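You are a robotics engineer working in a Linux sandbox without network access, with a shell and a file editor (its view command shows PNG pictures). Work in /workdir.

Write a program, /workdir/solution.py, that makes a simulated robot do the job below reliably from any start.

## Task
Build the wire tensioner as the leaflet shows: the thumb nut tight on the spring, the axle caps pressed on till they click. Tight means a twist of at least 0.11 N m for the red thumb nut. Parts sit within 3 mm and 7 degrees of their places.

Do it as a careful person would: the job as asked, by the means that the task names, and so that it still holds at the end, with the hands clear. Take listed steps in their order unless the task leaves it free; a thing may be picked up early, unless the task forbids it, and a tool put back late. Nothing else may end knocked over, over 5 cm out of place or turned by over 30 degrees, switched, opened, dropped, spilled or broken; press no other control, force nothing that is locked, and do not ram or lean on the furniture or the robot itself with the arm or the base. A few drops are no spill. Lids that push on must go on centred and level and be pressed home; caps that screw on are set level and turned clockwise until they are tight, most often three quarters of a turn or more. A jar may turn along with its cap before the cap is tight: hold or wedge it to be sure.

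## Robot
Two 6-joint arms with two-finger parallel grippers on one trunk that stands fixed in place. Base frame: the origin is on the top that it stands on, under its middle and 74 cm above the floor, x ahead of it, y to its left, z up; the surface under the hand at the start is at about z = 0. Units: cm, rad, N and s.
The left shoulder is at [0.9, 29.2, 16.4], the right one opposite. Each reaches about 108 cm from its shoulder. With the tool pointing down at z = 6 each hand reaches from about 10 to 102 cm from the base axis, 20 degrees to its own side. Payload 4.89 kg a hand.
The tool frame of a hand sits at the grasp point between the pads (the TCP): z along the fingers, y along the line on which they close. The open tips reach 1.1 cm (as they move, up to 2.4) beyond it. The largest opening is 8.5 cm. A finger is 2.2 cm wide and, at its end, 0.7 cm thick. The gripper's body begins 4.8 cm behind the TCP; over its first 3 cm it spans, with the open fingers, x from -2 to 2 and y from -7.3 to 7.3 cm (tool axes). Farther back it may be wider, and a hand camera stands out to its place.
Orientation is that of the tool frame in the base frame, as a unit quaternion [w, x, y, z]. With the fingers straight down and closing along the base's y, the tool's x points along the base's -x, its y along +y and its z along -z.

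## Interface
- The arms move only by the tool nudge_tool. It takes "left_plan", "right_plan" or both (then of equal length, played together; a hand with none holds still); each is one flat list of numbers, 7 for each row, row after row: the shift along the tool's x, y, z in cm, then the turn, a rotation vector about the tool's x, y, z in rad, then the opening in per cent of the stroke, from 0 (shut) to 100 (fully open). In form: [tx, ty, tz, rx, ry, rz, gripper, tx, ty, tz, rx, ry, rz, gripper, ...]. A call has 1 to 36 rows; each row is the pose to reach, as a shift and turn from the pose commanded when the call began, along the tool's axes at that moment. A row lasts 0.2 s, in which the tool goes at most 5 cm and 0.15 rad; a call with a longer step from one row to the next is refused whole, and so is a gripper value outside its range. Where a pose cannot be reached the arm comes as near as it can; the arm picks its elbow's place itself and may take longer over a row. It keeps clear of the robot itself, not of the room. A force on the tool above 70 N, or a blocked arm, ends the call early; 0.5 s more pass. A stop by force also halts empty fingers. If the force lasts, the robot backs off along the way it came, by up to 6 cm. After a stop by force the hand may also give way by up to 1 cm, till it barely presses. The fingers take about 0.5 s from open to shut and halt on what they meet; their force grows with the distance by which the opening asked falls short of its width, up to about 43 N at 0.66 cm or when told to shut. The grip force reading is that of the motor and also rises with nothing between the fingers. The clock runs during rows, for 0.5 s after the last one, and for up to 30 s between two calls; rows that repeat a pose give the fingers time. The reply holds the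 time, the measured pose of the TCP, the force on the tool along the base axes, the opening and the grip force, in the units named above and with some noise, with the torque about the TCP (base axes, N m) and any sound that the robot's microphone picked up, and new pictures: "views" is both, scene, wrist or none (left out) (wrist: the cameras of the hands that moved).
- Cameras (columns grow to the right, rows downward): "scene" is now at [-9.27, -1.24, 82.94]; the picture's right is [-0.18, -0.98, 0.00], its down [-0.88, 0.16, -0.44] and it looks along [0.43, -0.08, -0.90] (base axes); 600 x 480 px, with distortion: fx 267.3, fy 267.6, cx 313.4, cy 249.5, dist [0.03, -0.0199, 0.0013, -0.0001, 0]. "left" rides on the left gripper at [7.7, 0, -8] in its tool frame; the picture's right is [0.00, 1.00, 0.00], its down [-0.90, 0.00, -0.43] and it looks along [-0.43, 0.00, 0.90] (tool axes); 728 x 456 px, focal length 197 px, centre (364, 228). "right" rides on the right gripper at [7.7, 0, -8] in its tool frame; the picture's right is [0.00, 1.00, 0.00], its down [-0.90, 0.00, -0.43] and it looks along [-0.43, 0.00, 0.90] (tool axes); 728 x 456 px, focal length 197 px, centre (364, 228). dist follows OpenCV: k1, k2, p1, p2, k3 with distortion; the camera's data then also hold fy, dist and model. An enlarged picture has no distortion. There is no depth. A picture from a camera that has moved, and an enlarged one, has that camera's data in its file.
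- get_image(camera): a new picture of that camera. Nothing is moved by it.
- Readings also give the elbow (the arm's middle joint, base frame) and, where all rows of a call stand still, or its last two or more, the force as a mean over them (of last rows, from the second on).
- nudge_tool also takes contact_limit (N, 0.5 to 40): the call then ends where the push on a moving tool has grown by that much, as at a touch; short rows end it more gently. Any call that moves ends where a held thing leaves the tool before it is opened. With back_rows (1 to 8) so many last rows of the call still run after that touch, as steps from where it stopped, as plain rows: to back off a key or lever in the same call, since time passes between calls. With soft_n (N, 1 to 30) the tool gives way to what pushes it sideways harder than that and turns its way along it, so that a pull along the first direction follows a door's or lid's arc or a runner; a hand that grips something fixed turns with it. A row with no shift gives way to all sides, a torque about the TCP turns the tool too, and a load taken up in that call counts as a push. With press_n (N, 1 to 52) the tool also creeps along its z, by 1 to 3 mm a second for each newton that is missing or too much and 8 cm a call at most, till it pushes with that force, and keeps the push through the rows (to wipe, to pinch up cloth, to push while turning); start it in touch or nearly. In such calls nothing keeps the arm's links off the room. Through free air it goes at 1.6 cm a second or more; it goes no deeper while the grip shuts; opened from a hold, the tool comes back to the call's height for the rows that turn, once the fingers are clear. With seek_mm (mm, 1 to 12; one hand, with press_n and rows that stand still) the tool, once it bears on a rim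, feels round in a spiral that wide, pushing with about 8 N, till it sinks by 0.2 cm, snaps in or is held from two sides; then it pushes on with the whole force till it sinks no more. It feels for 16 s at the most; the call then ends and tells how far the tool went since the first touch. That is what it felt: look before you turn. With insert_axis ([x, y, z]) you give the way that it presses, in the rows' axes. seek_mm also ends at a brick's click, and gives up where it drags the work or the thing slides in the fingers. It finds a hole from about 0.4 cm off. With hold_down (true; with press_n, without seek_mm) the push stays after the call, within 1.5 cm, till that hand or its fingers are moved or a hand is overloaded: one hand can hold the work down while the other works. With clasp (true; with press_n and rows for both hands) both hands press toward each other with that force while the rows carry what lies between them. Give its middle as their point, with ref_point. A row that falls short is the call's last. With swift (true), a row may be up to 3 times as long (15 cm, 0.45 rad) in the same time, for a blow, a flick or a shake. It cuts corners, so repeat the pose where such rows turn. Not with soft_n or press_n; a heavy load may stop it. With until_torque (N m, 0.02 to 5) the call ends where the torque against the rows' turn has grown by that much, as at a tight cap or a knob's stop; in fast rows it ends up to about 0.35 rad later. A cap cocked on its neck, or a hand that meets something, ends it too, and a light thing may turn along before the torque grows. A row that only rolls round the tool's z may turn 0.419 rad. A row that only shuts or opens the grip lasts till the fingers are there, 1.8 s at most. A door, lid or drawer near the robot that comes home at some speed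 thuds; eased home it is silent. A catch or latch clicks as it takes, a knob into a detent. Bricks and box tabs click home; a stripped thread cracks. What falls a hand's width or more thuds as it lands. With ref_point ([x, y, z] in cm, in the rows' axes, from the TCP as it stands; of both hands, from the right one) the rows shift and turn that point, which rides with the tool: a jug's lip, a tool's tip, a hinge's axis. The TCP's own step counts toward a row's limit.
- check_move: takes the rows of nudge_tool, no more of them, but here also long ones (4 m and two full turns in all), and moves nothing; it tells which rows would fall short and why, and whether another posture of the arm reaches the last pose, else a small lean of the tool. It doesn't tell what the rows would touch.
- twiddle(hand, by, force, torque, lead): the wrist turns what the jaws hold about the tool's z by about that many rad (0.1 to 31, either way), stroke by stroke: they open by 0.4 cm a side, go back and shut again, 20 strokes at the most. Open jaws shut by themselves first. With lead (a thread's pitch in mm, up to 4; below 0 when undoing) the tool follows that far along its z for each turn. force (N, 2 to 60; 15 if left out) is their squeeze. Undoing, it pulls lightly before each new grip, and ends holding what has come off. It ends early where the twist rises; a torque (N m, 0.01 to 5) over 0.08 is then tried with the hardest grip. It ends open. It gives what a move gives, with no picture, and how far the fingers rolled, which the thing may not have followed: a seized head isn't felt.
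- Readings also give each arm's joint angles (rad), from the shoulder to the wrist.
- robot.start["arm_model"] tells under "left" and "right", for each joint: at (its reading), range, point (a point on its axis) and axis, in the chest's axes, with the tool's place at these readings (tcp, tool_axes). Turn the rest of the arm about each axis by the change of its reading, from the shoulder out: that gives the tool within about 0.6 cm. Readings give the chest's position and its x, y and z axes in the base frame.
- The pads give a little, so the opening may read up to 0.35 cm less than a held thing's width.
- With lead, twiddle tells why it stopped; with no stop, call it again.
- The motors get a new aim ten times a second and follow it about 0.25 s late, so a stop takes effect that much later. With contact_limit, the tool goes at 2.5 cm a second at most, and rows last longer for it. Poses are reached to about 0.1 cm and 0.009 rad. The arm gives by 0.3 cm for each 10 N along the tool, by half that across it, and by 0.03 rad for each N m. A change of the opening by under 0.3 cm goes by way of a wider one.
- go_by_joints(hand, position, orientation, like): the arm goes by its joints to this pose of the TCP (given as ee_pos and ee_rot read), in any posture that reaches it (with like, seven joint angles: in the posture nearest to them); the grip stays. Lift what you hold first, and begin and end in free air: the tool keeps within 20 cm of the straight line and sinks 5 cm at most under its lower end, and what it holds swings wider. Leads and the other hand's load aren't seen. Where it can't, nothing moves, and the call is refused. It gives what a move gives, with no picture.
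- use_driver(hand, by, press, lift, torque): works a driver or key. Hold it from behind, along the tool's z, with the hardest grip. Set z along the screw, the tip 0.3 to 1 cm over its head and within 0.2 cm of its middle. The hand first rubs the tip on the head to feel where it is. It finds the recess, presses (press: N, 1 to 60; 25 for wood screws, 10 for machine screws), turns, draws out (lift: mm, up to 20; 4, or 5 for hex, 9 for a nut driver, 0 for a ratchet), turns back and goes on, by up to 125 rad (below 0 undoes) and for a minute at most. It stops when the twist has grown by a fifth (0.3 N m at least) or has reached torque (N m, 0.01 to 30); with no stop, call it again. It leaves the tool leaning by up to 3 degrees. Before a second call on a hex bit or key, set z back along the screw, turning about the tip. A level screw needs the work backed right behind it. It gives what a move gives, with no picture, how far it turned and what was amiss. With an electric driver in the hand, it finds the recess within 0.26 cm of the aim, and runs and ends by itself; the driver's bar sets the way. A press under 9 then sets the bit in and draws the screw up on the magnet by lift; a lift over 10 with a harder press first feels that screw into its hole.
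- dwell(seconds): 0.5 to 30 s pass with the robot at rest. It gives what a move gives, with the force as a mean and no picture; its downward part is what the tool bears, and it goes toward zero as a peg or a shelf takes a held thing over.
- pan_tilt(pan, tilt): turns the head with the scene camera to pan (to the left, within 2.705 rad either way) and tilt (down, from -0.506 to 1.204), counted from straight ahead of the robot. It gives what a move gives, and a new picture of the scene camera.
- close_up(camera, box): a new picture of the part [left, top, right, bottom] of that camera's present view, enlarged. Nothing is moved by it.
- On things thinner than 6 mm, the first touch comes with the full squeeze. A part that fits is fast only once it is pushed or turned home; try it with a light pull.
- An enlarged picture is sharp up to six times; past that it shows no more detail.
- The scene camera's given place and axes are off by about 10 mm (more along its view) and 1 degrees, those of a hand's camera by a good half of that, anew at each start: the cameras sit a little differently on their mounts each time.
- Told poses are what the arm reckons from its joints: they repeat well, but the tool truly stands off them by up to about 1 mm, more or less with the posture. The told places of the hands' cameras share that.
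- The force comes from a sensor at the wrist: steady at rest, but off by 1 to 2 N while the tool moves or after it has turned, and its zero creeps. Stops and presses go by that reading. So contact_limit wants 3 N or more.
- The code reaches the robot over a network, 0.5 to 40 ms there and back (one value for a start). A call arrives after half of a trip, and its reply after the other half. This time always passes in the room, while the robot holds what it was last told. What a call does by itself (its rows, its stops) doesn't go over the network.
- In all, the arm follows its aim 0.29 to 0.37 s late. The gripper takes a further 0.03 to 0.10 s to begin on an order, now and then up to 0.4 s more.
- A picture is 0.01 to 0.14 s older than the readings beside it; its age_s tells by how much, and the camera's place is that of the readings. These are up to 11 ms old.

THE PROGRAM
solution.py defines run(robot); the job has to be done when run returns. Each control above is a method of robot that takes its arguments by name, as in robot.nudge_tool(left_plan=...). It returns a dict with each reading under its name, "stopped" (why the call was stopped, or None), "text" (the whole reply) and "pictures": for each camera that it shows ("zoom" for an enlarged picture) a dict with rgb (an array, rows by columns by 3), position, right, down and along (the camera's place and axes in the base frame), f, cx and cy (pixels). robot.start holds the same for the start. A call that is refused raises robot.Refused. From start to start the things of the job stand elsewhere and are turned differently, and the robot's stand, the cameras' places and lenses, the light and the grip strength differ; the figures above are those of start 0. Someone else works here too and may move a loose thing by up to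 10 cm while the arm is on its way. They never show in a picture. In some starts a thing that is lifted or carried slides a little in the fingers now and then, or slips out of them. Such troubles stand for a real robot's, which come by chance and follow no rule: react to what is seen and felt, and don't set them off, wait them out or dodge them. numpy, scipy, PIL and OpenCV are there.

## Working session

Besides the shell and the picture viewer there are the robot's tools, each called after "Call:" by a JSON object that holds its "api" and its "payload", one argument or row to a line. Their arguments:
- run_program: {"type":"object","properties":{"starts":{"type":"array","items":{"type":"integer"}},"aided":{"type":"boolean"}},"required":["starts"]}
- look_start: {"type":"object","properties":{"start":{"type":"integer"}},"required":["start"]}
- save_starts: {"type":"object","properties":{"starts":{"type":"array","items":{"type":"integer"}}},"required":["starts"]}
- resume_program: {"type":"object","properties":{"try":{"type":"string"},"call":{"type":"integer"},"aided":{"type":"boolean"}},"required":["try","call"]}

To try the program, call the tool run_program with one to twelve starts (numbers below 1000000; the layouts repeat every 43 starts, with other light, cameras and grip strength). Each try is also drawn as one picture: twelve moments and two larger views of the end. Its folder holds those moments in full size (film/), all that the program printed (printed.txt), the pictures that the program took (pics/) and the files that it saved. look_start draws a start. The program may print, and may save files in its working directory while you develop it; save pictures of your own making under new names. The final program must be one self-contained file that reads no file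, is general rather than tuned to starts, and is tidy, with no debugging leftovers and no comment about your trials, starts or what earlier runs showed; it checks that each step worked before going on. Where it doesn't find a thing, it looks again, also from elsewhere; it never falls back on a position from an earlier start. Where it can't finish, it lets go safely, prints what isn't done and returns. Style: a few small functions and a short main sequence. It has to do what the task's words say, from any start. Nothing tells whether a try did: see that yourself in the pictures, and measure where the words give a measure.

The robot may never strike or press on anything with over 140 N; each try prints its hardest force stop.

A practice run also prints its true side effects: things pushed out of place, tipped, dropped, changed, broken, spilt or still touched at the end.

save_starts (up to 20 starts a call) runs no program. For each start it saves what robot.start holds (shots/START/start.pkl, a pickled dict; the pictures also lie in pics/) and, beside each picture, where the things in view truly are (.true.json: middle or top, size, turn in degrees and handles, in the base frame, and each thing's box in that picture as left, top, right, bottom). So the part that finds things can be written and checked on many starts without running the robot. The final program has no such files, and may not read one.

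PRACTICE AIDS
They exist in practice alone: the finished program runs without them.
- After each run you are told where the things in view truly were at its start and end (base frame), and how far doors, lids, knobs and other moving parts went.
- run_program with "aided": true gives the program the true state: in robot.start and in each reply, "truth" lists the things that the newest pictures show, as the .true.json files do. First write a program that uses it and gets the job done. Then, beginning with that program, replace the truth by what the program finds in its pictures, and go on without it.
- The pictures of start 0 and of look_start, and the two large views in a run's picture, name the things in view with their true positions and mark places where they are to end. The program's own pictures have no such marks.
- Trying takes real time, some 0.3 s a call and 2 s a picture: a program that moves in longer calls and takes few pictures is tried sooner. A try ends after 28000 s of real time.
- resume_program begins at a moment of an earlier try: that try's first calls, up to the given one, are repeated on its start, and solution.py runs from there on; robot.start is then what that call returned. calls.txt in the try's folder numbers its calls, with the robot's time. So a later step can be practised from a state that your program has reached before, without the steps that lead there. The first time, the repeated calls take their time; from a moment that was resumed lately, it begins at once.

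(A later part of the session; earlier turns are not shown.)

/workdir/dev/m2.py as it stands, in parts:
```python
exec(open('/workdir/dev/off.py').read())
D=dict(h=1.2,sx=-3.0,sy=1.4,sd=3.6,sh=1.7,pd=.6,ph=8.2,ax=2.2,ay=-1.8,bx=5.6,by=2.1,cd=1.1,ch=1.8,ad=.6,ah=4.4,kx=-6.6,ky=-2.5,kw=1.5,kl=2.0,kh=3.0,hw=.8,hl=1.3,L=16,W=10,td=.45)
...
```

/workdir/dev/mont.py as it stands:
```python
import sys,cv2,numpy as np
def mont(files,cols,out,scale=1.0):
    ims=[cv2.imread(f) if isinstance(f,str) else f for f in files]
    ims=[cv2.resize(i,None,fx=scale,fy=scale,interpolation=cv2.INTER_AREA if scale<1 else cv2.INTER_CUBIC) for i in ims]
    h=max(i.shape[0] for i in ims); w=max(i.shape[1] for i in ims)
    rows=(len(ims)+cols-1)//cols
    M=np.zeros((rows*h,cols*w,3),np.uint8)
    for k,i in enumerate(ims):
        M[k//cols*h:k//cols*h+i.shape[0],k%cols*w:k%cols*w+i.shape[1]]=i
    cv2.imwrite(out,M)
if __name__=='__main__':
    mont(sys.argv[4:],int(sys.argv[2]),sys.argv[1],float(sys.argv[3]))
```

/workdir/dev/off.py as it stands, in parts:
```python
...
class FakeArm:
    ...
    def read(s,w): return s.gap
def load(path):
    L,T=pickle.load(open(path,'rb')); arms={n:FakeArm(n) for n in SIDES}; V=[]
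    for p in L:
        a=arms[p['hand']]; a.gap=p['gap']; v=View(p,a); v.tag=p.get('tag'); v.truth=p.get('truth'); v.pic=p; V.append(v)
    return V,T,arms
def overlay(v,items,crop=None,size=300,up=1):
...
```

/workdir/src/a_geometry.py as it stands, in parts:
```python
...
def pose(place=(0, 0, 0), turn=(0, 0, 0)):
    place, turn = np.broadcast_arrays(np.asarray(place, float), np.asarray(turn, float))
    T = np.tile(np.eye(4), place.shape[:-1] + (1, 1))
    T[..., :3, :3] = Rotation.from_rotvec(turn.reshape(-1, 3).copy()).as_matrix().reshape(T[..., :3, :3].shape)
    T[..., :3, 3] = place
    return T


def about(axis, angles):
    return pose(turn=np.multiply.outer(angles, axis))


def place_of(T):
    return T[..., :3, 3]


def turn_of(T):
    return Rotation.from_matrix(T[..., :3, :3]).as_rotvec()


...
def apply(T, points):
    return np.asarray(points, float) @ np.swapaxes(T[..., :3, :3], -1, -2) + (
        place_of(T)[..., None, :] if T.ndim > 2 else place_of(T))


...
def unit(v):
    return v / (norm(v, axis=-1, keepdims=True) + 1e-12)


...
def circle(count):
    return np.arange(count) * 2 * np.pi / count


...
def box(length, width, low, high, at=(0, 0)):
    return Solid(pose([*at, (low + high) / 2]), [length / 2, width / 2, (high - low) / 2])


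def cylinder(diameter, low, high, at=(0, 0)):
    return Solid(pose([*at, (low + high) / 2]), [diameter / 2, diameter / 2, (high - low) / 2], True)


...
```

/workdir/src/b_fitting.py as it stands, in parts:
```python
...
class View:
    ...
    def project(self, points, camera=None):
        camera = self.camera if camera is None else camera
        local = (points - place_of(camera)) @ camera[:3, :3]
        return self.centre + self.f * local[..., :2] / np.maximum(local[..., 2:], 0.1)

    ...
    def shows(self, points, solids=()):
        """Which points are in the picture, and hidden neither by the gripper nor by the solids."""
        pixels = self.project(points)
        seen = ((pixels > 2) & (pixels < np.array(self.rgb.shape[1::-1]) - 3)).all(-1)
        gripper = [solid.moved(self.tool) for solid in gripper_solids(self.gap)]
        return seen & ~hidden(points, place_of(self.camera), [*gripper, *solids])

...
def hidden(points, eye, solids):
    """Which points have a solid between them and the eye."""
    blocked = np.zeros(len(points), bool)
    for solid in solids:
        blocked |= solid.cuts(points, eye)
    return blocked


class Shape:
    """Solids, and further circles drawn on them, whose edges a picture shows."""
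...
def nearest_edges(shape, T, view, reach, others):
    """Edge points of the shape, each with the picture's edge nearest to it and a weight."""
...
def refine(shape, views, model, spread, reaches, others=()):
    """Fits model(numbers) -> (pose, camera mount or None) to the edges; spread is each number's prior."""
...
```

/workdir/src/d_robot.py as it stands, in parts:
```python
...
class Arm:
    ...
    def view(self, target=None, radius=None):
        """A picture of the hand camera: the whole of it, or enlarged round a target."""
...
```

```bash
cd /workdir; cat runs/007_start7/log.txt | tail -3; cat runs/007_start11/log.txt | head -40; cat > dev/dims.py <<'E'
exec(open('/workdir/dev/off.py').read())
class Frozen(Shape):
    """same point counts whatever the dims"""
    def __init__(s,*a,counts=None,**k):
        s.rec=[] if counts is None else None; s.counts=counts; s.i=0; Shape.__init__(s,*a,**k); s.i0=s.i
    def cnt(s,n):
        if s.counts is None: s.rec.append(n); return n
        s.i+=1; return s.counts[s.i-1]
    def ring(s,T,radius):
        angles=circle(s.cnt(max(12,int(2*np.pi*radius/s.spacing)))); o=np.stack([np.cos(angles),np.sin(angles),0*angles],1)
        return np.stack([apply(T,radius*o),np.cross(Z,o)@T[:3,:3].T],1)
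    def edge(s,T,a,b):
        n=s.cnt(max(1,int(norm(b-a)/s.spacing))) if not hasattr(s,'i0') else 12
        return np.stack([apply(T,a+np.outer((np.arange(n)+.5)/n,b-a)),np.tile(T[:3,:3]@unit(b-a),(n,1))],1)
    def all(s,eye):
        pieces=[s.fixed]
        for solid in s.solids:
            x,y,_=apply(inv(solid.T),eye)
            if solid.is_round:
                for angle in np.arctan2(y,x)+np.array([-1,1])*np.arccos(min(1,solid.half[0]/np.hypot(x,y))):
                    fl=solid.half*[np.cos(angle),np.sin(angle),1]; pieces.append(s.edge(solid.T,fl*[1,1,-1],fl))
        return np.concatenate(pieces)
    def outline(s,T,view,others=()):
        eye=apply(inv(T),place_of(view.camera)); e=s.all(eye)
        s.mask=~hidden(e[:,0],eye,s.solids)&view.shows(apply(T,e[:,0]),others)
        return e[s.mask,0],e[s.mask,1]
def fitdims(make,D,free,groups,reaches,pspread=(.3,.3,.3,.05,.05,.05)):
    """groups: [views, T]; each has own 6 dof"""
    D=dict(D)
    for reach in reaches:
        a,k=make(D); sh=Frozen(*a,**k)
        alt=[]
        for key in free:
            a,k=make({**D,key:D[key]+1e-3}); alt.append(Frozen(*a,counts=sh.rec,**k))
        n=len(free)+6*len(groups); H=np.zeros((n,n)); g=np.zeros(n); R=[]
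        for gi,(views,T) in enumerate(groups):
            for v in views:
                pts,pix,nor,w=nearest_edges(sh,T,v,reach,())
                if not len(pts): continue
                eye=apply(inv(T),place_of(v.camera))
                f=lambda P,T:((v.project(apply(T,P))-pix)*nor).sum(1)
                r=f(pts,T); J=np.zeros((len(r),n))
                for i,s2 in enumerate(alt): J[:,i]=(f(s2.all(eye)[sh.mask,0],T)-r)/1e-3
                for i,e in enumerate(np.eye(6)*1e-4): J[:,len(free)+6*gi+i]=(f(pts,T@pose(e[:3],e[3:]))-r)/1e-4
                W=w/(1+(r/.4)**2)**2; H+=(J.T*W)@J; g+=(J.T*W)@r
        H+=np.diag(np.r_[np.full(len(free),.3**-2),np.tile(np.array(pspread)**-2.,len(groups))])
        d=-np.linalg.solve(H,g)
        for i,key in enumerate(free): D[key]+=d[i]
        for gi,gr in enumerate(groups): e=d[len(free)+6*gi:][:6]; gr[1]=gr[1]@pose(e[:3],e[3:])
    return {k:round(float(v),3) for k,v in D.items()}
E
cat > dev/m3.py <<'E'
exec(open('/workdir/dev/dims.py').read())
D=dict(h=1.4,sx=-3.0,sy=1.4,sd=3.6,sh=1.9,pd=.5,td=.6,tz=6,ph=8.2,ax=2.2,ay=-1.8,bx=5.6,by=2.2,cd=1.1,ch=2.1,ad=.56,ah=4.65,kx=-6.6,ky=-2.45,kw=1.4,kl=1.85,kh=3.0,hw=.8,hl=1.3,L=16,W=10,fd=.42,fh=4.72)
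def make(D,sp=.1):
    d=type('d',(),D)
    S=[box(d.L,d.W,0,d.h),cylinder(d.sd,d.h,d.sh,(d.sx,d.sy)),cylinder(d.pd,d.sh,d.tz,(d.sx,d.sy)),cylinder(d.td,d.tz,d.ph-.07,(d.sx,d.sy)),box(d.kw,d.kl,d.h,d.kh,(d.kx,d.ky))]
    M=[box(d.hw,d.hl,d.h+.1,d.kh,(d.kx,d.ky))]
    for at in((d.ax,d.ay),(d.bx,d.by)): S+=[cylinder(d.cd,d.h,d.ch,at),cylinder(d.ad,d.ch,d.ah,at)]; M+=[cylinder(d.fd,d.ah-.3,d.fh,at)]
    return (S,),dict(marks=M,spacing=sp)
V,T,arms=load('runs/007_start11/log.pkl')
P=[v for v in V if v.tag in('plate','plate2') and v.arm.name=='left']
arms['left'].mount=pickle.load(open('dev/cal.pkl','rb'))[11,'left']@pose([0,-.086,-.18])@pose([0,0,0])
T0=pose([27,4,0],-np.pi/2*Z); m0=arms['left'].mount
def model(n): return pose([n[0],n[1],0])@T0@about(Z,n[2]), m0@pose(n[3:6],n[6:9])
a,k=make(D); Tp,arms['left'].mount=refine(Shape(*a,**k),P,model,[1,1,.1,1,1,1,.02,.02,.02],[.6,.4,.3,.2,.1,.1])
G=[[[v],Tp] for v in P[:6]]+[[P[6+5*i:11+5*i],Tp] for i in range(4)]
D=fitdims(make,D,[k for k in D if k not in('L','W')],G,[.2,.2,.15,.15,.1,.1,.07,.07,.05,.05,.05,.04,.04,.04]); print(D)
for g in G: print(place_of(inv(Tp)@g[1]),turn_of(inv(Tp)@g[1]))
a,k=make(D); sh=Shape(*a,**k)
mont([overlay(g[0][i+1],[(sh,g[1])],(apply(Tp,c),r),330) for g in G[6:9] for i,(c,r) in enumerate((([-3,1.4,5],3.6),([2.2,-1.8,3.2],1.7),([5.6,2.2,3.2],1.7),([-6.6,-2.5,2.5],1.6)))],4,'dev/a.png')
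E
time python3 dev/m3.py
```

```text
step [-0.03  0.   -0.01] [-0.002  0.    -0.   ]
step [-0.04  0.01 -0.02] [-0.002  0.    -0.   ]
step [ 0.07 -0.02  0.01] [0.006 0.006 0.   ]
same [ 0.   -0.04 -0.02] [-0.004 -0.002 -0.004]
same [0.06 0.02 0.  ] [0.006 0.    0.006]
same [-0.01  0.01 -0.01] [-0.006  0.008 -0.004]
same [-0.03  0.01 -0.01] [-0.004 -0.002 -0.004]
same [0.04 0.02 0.09] [0.006 0.    0.006]
hold [0.04 0.03 0.09]
hold [0.04 0.03 0.09]
hold [0.04 0.03 0.09]
hold [0.04 0.03 0.09]
dwell [0.04 0.03 0.09]
dwell [0.04 0.02 0.09]
dwell [0.04 0.03 0.09]
dwell [0.04 0.02 0.09]
step [-0.06  0.01 -0.06] [-0.004 -0.002 -0.004]
step [ 0.02 -0.07  0.  ] [0.006 0.    0.006]
step [0.01 0.05 0.  ] [-0.004 -0.002 -0.004]
step [ 0.04 -0.04  0.04] [-0.004 -0.002 -0.004]
step [ 0.01  0.04 -0.03] [0.006 0.    0.006]
step [ 0.    0.02 -0.04] [ 0.006  0.    -0.004]
same [0.   0.01 0.06] [ 0.    -0.002  0.   ]
same [ 0.   -0.01 -0.06] [ 0.    -0.002  0.   ]
same [-0.03  0.01  0.05] [ 0.    -0.002  0.   ]
same [-0.02 -0.01 -0.05] [ 0.    -0.002  0.   ]
same [0.   0.   0.04] [ 0.    -0.002  0.   ]
hold [0.   0.   0.04]
hold [0.   0.   0.04]
hold [0.   0.   0.04]
hold [0.   0.   0.04]
dwell [0.   0.   0.04]
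dwell [0.   0.   0.04]
dwell [0.   0.   0.04]
dwell [0.   0.   0.04]
step [0.01 0.01 0.01] [-0.002  0.008 -0.   ]
step [-0.01  0.02 -0.01] [ 0.    -0.002  0.   ]
step [ 0.01  0.03 -0.02] [ 0.    -0.002  0.   ]
step [ 0.    0.01 -0.01] [ 0.    -0.002  0.   ]
step [ 0.02 -0.09  0.04] [ 0.    -0.002  0.   ]
step [ 0.01  0.05 -0.06] [-0.002  0.006 -0.   ]
{'h': 1.301, 'sx': -3.012, 'sy': 1.411, 'sd': 3.603, 'sh': 1.881, 'pd': 0.518, 'td': 0.59, 'tz': 6.021, 'ph': 8.002, 'ax': 2.221, 'ay': -1.822, 'bx': 5.637, 'by': 2.219, 'cd': 1.169, 'ch': 2.059, 'ad': 0.585, 'ah': 4.532, 'kx': -6.639, 'ky': -2.435, 'kw': 1.439, 'kl': 1.854, 'kh': 2.777, 'hw': 0.83, 'hl': 1.253, 'L': 16.0, 'W': 10.0, 'fd': 0.417, 'fh': 4.608}
[-0.002 -0.004  0.048] [ 0.005 -0.004 -0.   ]
[-0.005  0.009  0.105] [-0.001  0.    -0.001]
[-0.01   0.037  0.054] [-0.     0.001  0.001]
[ 0.018 -0.068  0.065] [ 0.003 -0.003  0.001]
[-0.011 -0.004  0.058] [ 0.003 -0.001  0.001]
[-0.009  0.     0.113] [ 0.    -0.001  0.   ]
[-0.002 -0.004  0.102] [-0.002 -0.002 -0.   ]
[ 0.066 -0.002  0.102] [-0.    -0.002  0.   ]
[-0.095  0.007  0.074] [0.003 0.001 0.001]
[-0.014 -0.039  0.045] [-0.001  0.     0.001]
real	0m14.573s
user	0m22.983s
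sys	0m1.372s
```

View /workdir/dev/a.png

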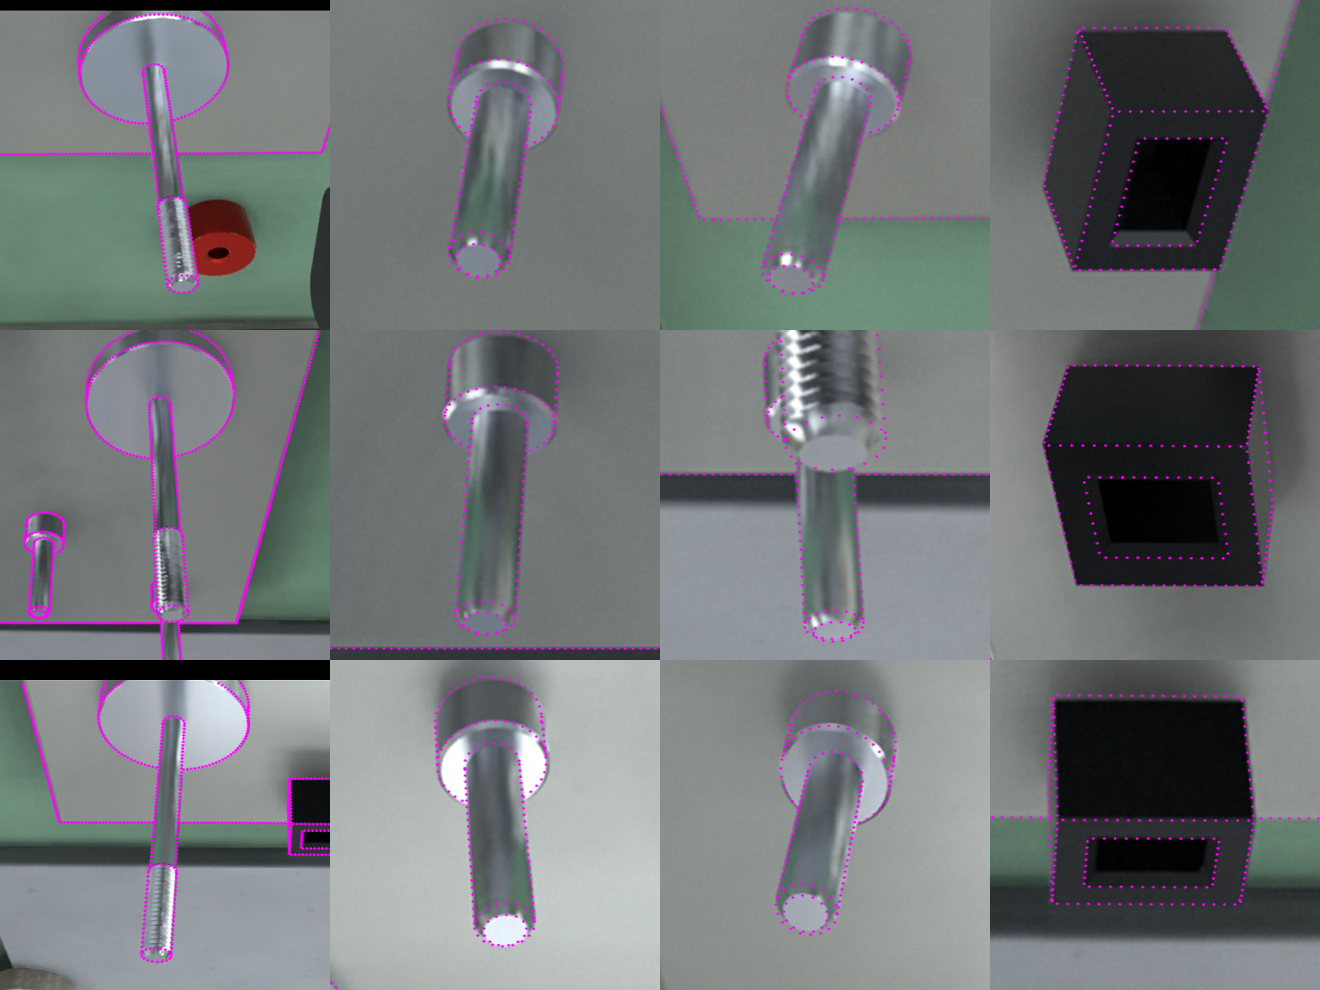

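```bash
cd /workdir; ls; wc -l src/*.py dev/*.py; cat src/a_geometry.py src/b_fitting.py
```

```text
dev
pics
runs
shots
solution.py
src
start0
  119 src/a_geometry.py
  182 src/b_fitting.py
  187 src/d_robot.py
   49 dev/c1.py
   42 dev/c2.py
   10 dev/cam.py
   50 dev/dims.py
   49 dev/lib0.py
   11 dev/lst.py
   13 dev/m1.py
   33 dev/m2.py
   19 dev/m3.py
   12 dev/mont.py
   29 dev/off.py
   20 dev/spy.py
   23 dev/t1.py
   22 dev/t2.py
   19 dev/t3.py
  889 total
"""Builds the wire tensioner: guide, felt pads, disc, spring, thumb nut, pulleys, axle caps.

The hand cameras find everything: colour gives candidates, and shape models fitted to the edges in
several views give poses. One arm works while the other stands parked. Units are cm, rad and N;
a pose is a 4 x 4 matrix, and most functions also take a stack of them.
"""
import itertools

import cv2
import numpy as np
from numpy.linalg import inv, norm
from scipy.spatial.transform import Rotation

X, Y, Z = np.eye(3)


class Trouble(Exception):
    """A step did not work."""


# ---------------------------------------------------------------- geometry

def pose(place=(0, 0, 0), turn=(0, 0, 0)):
    place, turn = np.broadcast_arrays(np.asarray(place, float), np.asarray(turn, float))
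    T = np.tile(np.eye(4), place.shape[:-1] + (1, 1))
    T[..., :3, :3] = Rotation.from_rotvec(turn.reshape(-1, 3).copy()).as_matrix().reshape(T[..., :3, :3].shape)
    T[..., :3, 3] = place
    return T


def about(axis, angles):
    return pose(turn=np.multiply.outer(angles, axis))


def place_of(T):
    return T[..., :3, 3]


def turn_of(T):
    return Rotation.from_matrix(T[..., :3, :3]).as_rotvec()


def yaw_of(T):
    return np.arctan2(T[..., 1, 0], T[..., 0, 0])


def tilt_of(T):
    return np.arccos(np.clip(T[..., 2, 2], -1, 1))


def apply(T, points):
    return np.asarray(points, float) @ np.swapaxes(T[..., :3, :3], -1, -2) + (
        place_of(T)[..., None, :] if T.ndim > 2 else place_of(T))


def products(*stacks):
    """Every product of one pose from each stack, the first stack varying slowest."""
    result = np.eye(4)[None]
    for stack in stacks:
        result = (result[:, None] @ np.reshape(stack, (1, -1, 4, 4))).reshape(-1, 4, 4)
    return result


def unit(v):
    return v / (norm(v, axis=-1, keepdims=True) + 1e-12)


def wrap(angle):
    return (angle + np.pi) % (2 * np.pi) - np.pi


def circle(count):
    return np.arange(count) * 2 * np.pi / count


def grid(*axes):
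    return np.array(list(itertools.product(*axes)), float)


class Solid:
    """A box, or a cylinder along its z."""

    def __init__(self, T, half, is_round=False):
        self.T, self.half, self.is_round = T, np.asarray(half, float), is_round

    def moved(self, T):
        return Solid(T @ self.T, self.half, self.is_round)

    def distance(self, points):
        p = (points - place_of(self.T)) @ self.T[:3, :3]
        if self.is_round:
            q = np.stack([np.hypot(p[..., 0], p[..., 1]), np.abs(p[..., 2])], -1) - self.half[1:]
        else:
            q = np.abs(p) - self.half
        return norm(np.maximum(q, 0), axis=-1) + np.minimum(q.max(-1), 0)

    def cuts(self, points, eye):
        """Which of the lines from the points to the eye pass through the solid."""
        start, half = (points - place_of(self.T)) @ self.T[:3, :3], self.half - 0.01
        way = (eye - points) @ self.T[:3, :3] + 1e-9
        crossings = np.sort([(-half - start) / way, (half - start) / way], 0)
        enter, leave = np.maximum(crossings[0].max(-1), 0), np.minimum(crossings[1].min(-1), 1)
        if not self.is_round:
            return enter < leave
        nearest = np.clip(-(start * way)[:, :2].sum(1) / (way[:, :2] ** 2).sum(1), enter, leave)
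        return (enter < leave) & (norm(start[:, :2] + nearest[:, None] * way[:, :2], axis=1) < half[0])


def box(length, width, low, high, at=(0, 0)):
    return Solid(pose([*at, (low + high) / 2]), [length / 2, width / 2, (high - low) / 2])


def cylinder(diameter, low, high, at=(0, 0)):
    return Solid(pose([*at, (low + high) / 2]), [diameter / 2, diameter / 2, (high - low) / 2], True)


def distance(solids, points):
    return np.min([solid.distance(points) for solid in solids] + [np.full(points.shape[:-1], 99.0)], 0)


# ---------------------------------------------------------------- fitting shapes to pictures

class View:
    """A picture of a hand camera, with the camera's pose."""

    def __init__(self, picture, arm):
        self.arm, self.gap = arm, arm.read("finger_gap")
        self.rgb = picture["rgb"].astype(np.float32)
        self.f, self.centre = picture["f"], np.array([picture["cx"], picture["cy"]]) - 0.5
        self.told = pose(picture["position"])
        self.told[:3, :3] = Rotation.from_matrix(np.array([picture[k] for k in ("right", "down", "along")]).T).as_matrix()
        self.tool = self.told @ inv(CAMERA)
        self.slopes = {}

    @property
    def camera(self):
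        return self.told @ self.arm.mount

    def project(self, points, camera=None):
        camera = self.camera if camera is None else camera
        local = (points - place_of(camera)) @ camera[:3, :3]
        return self.centre + self.f * local[..., :2] / np.maximum(local[..., 2:], 0.1)

    def scale(self, point):
        """Pixels for each cm at a point."""
        return self.f / max((point - place_of(self.camera)) @ self.camera[:3, 2], 1.0)

    def shows(self, points, solids=()):
        """Which points are in the picture, and hidden neither by the gripper nor by the solids."""
        pixels = self.project(points)
        seen = ((pixels > 2) & (pixels < np.array(self.rgb.shape[1::-1]) - 3)).all(-1)
        gripper = [solid.moved(self.tool) for solid in gripper_solids(self.gap)]
        return seen & ~hidden(points, place_of(self.camera), [*gripper, *solids])

    def slope(self, pixels, normals, blur):
        """How strong an edge runs across the normals at the pixels, from 0 to 1."""
        blur = max(0.8, 2 ** (round(2 * np.log2(blur)) / 2))
        if blur not in self.slopes:
            light = np.sqrt(cv2.GaussianBlur(self.rgb, (0, 0), blur) + 4)
            grey = light.mean(2, keepdims=True)
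            light = (grey + 2 * (light - grey)) * blur
            self.slopes[blur] = [cv2.Sobel(light, -1, *order, ksize=1) for order in ((1, 0), (0, 1))]
        dx, dy = (sample(image, pixels) for image in self.slopes[blur])
        across = norm(dx * normals[..., :1] + dy * normals[..., 1:], axis=-1)
        along = norm(dx * normals[..., 1:] - dy * normals[..., :1], axis=-1)
        strength = np.maximum(across - along, 0)
        return strength / (strength + 1.0)


def sample(image, pixels):
    flat = pixels.reshape(-1, pixels.shape[-2], 2).astype(np.float32)
    return cv2.remap(image, flat, None, cv2.INTER_LINEAR).reshape(pixels.shape[:-1] + (-1,))


def hidden(points, eye, solids):
    """Which points have a solid between them and the eye."""
    blocked = np.zeros(len(points), bool)
    for solid in solids:
        blocked |= solid.cuts(points, eye)
    return blocked


class Shape:
    """Solids, and further circles drawn on them, whose edges a picture shows."""

    def __init__(self, solids, rings=(), marks=(), spacing=0.12):
        self.solids, self.spacing = list(solids), spacing
        pieces = [self.ring(pose(z * Z), diameter / 2) for diameter, z in rings]
        for solid in [*solids, *marks]:
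            for end in (-1, 1):
                pieces += [self.ring(solid.T @ pose(end * solid.half * Z), solid.half[0])] if solid.is_round else [
                    self.edge(solid.T, solid.half * np.roll([-1, end, other], k), solid.half * np.roll([1, end, other], k))
                    for other in (-1, 1) for k in range(3)]
        self.fixed = np.concatenate(pieces)

    def ring(self, T, radius):
        angles = circle(max(12, int(2 * np.pi * radius / self.spacing)))
        outward = np.stack([np.cos(angles), np.sin(angles), 0 * angles], 1)
        return np.stack([apply(T, radius * outward), np.cross(Z, outward) @ T[:3, :3].T], 1)

    def edge(self, T, start, end):
        count = max(1, int(norm(end - start) / self.spacing))
        points = apply(T, start + np.outer((np.arange(count) + 0.5) / count, end - start))
        return np.stack([points, np.tile(T[:3, :3] @ unit(end - start), (count, 1))], 1)

    def outline(self, T, view, others=()):
        """The edge points that the view shows of the shape at T, and their directions, in its own frame."""
        eye, pieces = apply(inv(T), place_of(view.camera)), [self.fixed]
        for solid in self.solids:
            x, y, _ = apply(inv(solid.T), eye)
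            if solid.is_round and np.hypot(x, y) > 1.5 * solid.half[0]:
                for angle in np.arctan2(y, x) + np.array([-1, 1]) * np.arccos(solid.half[0] / np.hypot(x, y)):
                    flank = solid.half * [np.cos(angle), np.sin(angle), 1]
                    pieces.append(self.edge(solid.T, flank * [1, 1, -1], flank))
        edges = np.concatenate(pieces)
        edges = edges[~hidden(edges[:, 0], eye, self.solids)]
        edges = edges[view.shows(apply(T, edges[:, 0]), others)]
        return edges[:, 0], edges[:, 1]


def drawn(shape, T, view, others):
    """The shape's edge points in its own frame, their pixels and their normals in the picture."""
    points, directions = shape.outline(T, view, others)
    pixels = view.project(apply(T, points))
    ahead = unit(view.project(apply(T, points + 0.01 * directions)) - pixels)
    return points, pixels, ahead[:, ::-1] * [1, -1]


def match(shape, T, views, blur, shifts=np.zeros((1, 3)), others=()):
    """How well the shape's edges lie on the views' edges, for each shift of the pose."""
    total, count = np.zeros(len(shifts)), 10
    for view in views:
        points, _, normals = drawn(shape, T, view, others)
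        every = max(1, int(blur / shape.spacing))
        if len(points):
            pixels = view.project(apply(T, points[::every]) + shifts[:, None])
            total += every * view.slope(pixels, normals[::every], blur * view.scale(place_of(T))).sum(1)
            count += every * len(points[::every])
    return total / count


def nearest_edges(shape, T, view, reach, others):
    """Edge points of the shape, each with the picture's edge nearest to it and a weight."""
    points, pixels, normals = drawn(shape, T, view, others)
    if not len(points):
        return points, pixels, normals, np.zeros(0)
    reach = max(reach * view.scale(place_of(T)), 2.5)
    steps = np.linspace(-reach, reach, 17)
    strength = view.slope(pixels[:, None] + steps[:, None] * normals[:, None], normals[:, None], reach / 5)
    before, at, after = strength[:, :-2], strength[:, 1:-1], strength[:, 2:]
    peaks = at * (at >= before) * (at > after) * (1 - 0.6 * (steps[1:-1] / reach) ** 2)
    best = np.arange(len(points)), peaks.argmax(1)
    between = 0.5 * (after[best] - before[best]) / np.maximum(2 * at[best] - before[best] - after[best], 1e-6)
    offsets = steps[1:-1][best[1]] + np.clip(between, -0.5, 0.5) * (steps[1] - steps[0])
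    return points, pixels + offsets[:, None] * normals, normals / reach, peaks[best]


def refine(shape, views, model, spread, reaches, others=()):
    """Fits model(numbers) -> (pose, camera mount or None) to the edges; spread is each number's prior."""
    spread = np.asarray(spread, float)
    numbers = np.zeros(len(spread))
    for reach in reaches:
        T, mount = model(numbers)
        if mount is not None:
            views[0].arm.mount = mount
        found = [nearest_edges(shape, T, view, reach, others) for view in views]
        weights = np.concatenate([edges[3] for edges in found])

        def misses(numbers):
            T, mount = model(numbers)
            return np.concatenate([
                ((view.project(apply(T, points), None if mount is None else view.told @ mount) - pixels) * normals).sum(1)
                for view, (points, pixels, normals, _) in zip(views, found)])

        miss = misses(numbers)
        slopes = np.stack([(misses(numbers + step) - miss) / 1e-4 for step in 1e-4 * np.eye(len(numbers))], 1)
        change = np.zeros(len(numbers))
        for width in (1.0, 0.5, 0.3, 0.3):
            weighted = slopes.T * weights / (1 + ((miss + slopes @ change) / width) ** 2) ** 2
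            change = -np.linalg.solve(weighted @ slopes + np.diag(spread ** -2), weighted @ miss + numbers / spread ** 2)
        numbers += change
    return model(numbers)


def narrowing(reach):
    return np.geomspace(reach, 0.05, 7)


def fit(shape, T, views, reach, spread=(1, 1, 1, 0.5, 0.5, 0.5), frame=np.eye(4), others=()):
    """Refines a pose; spread tells how freely it may shift along and turn about the frame's axes."""
    pivot = frame.copy()
    pivot[:3, 3] = place_of(T)
    free = np.flatnonzero(spread)

    def model(numbers):
        move = np.zeros(6)
        move[free] = numbers
        return pivot @ pose(move[:3], move[3:]) @ inv(pivot) @ T, None

    return refine(shape, views, model, np.asarray(spread)[free], narrowing(reach), others)[0]
```

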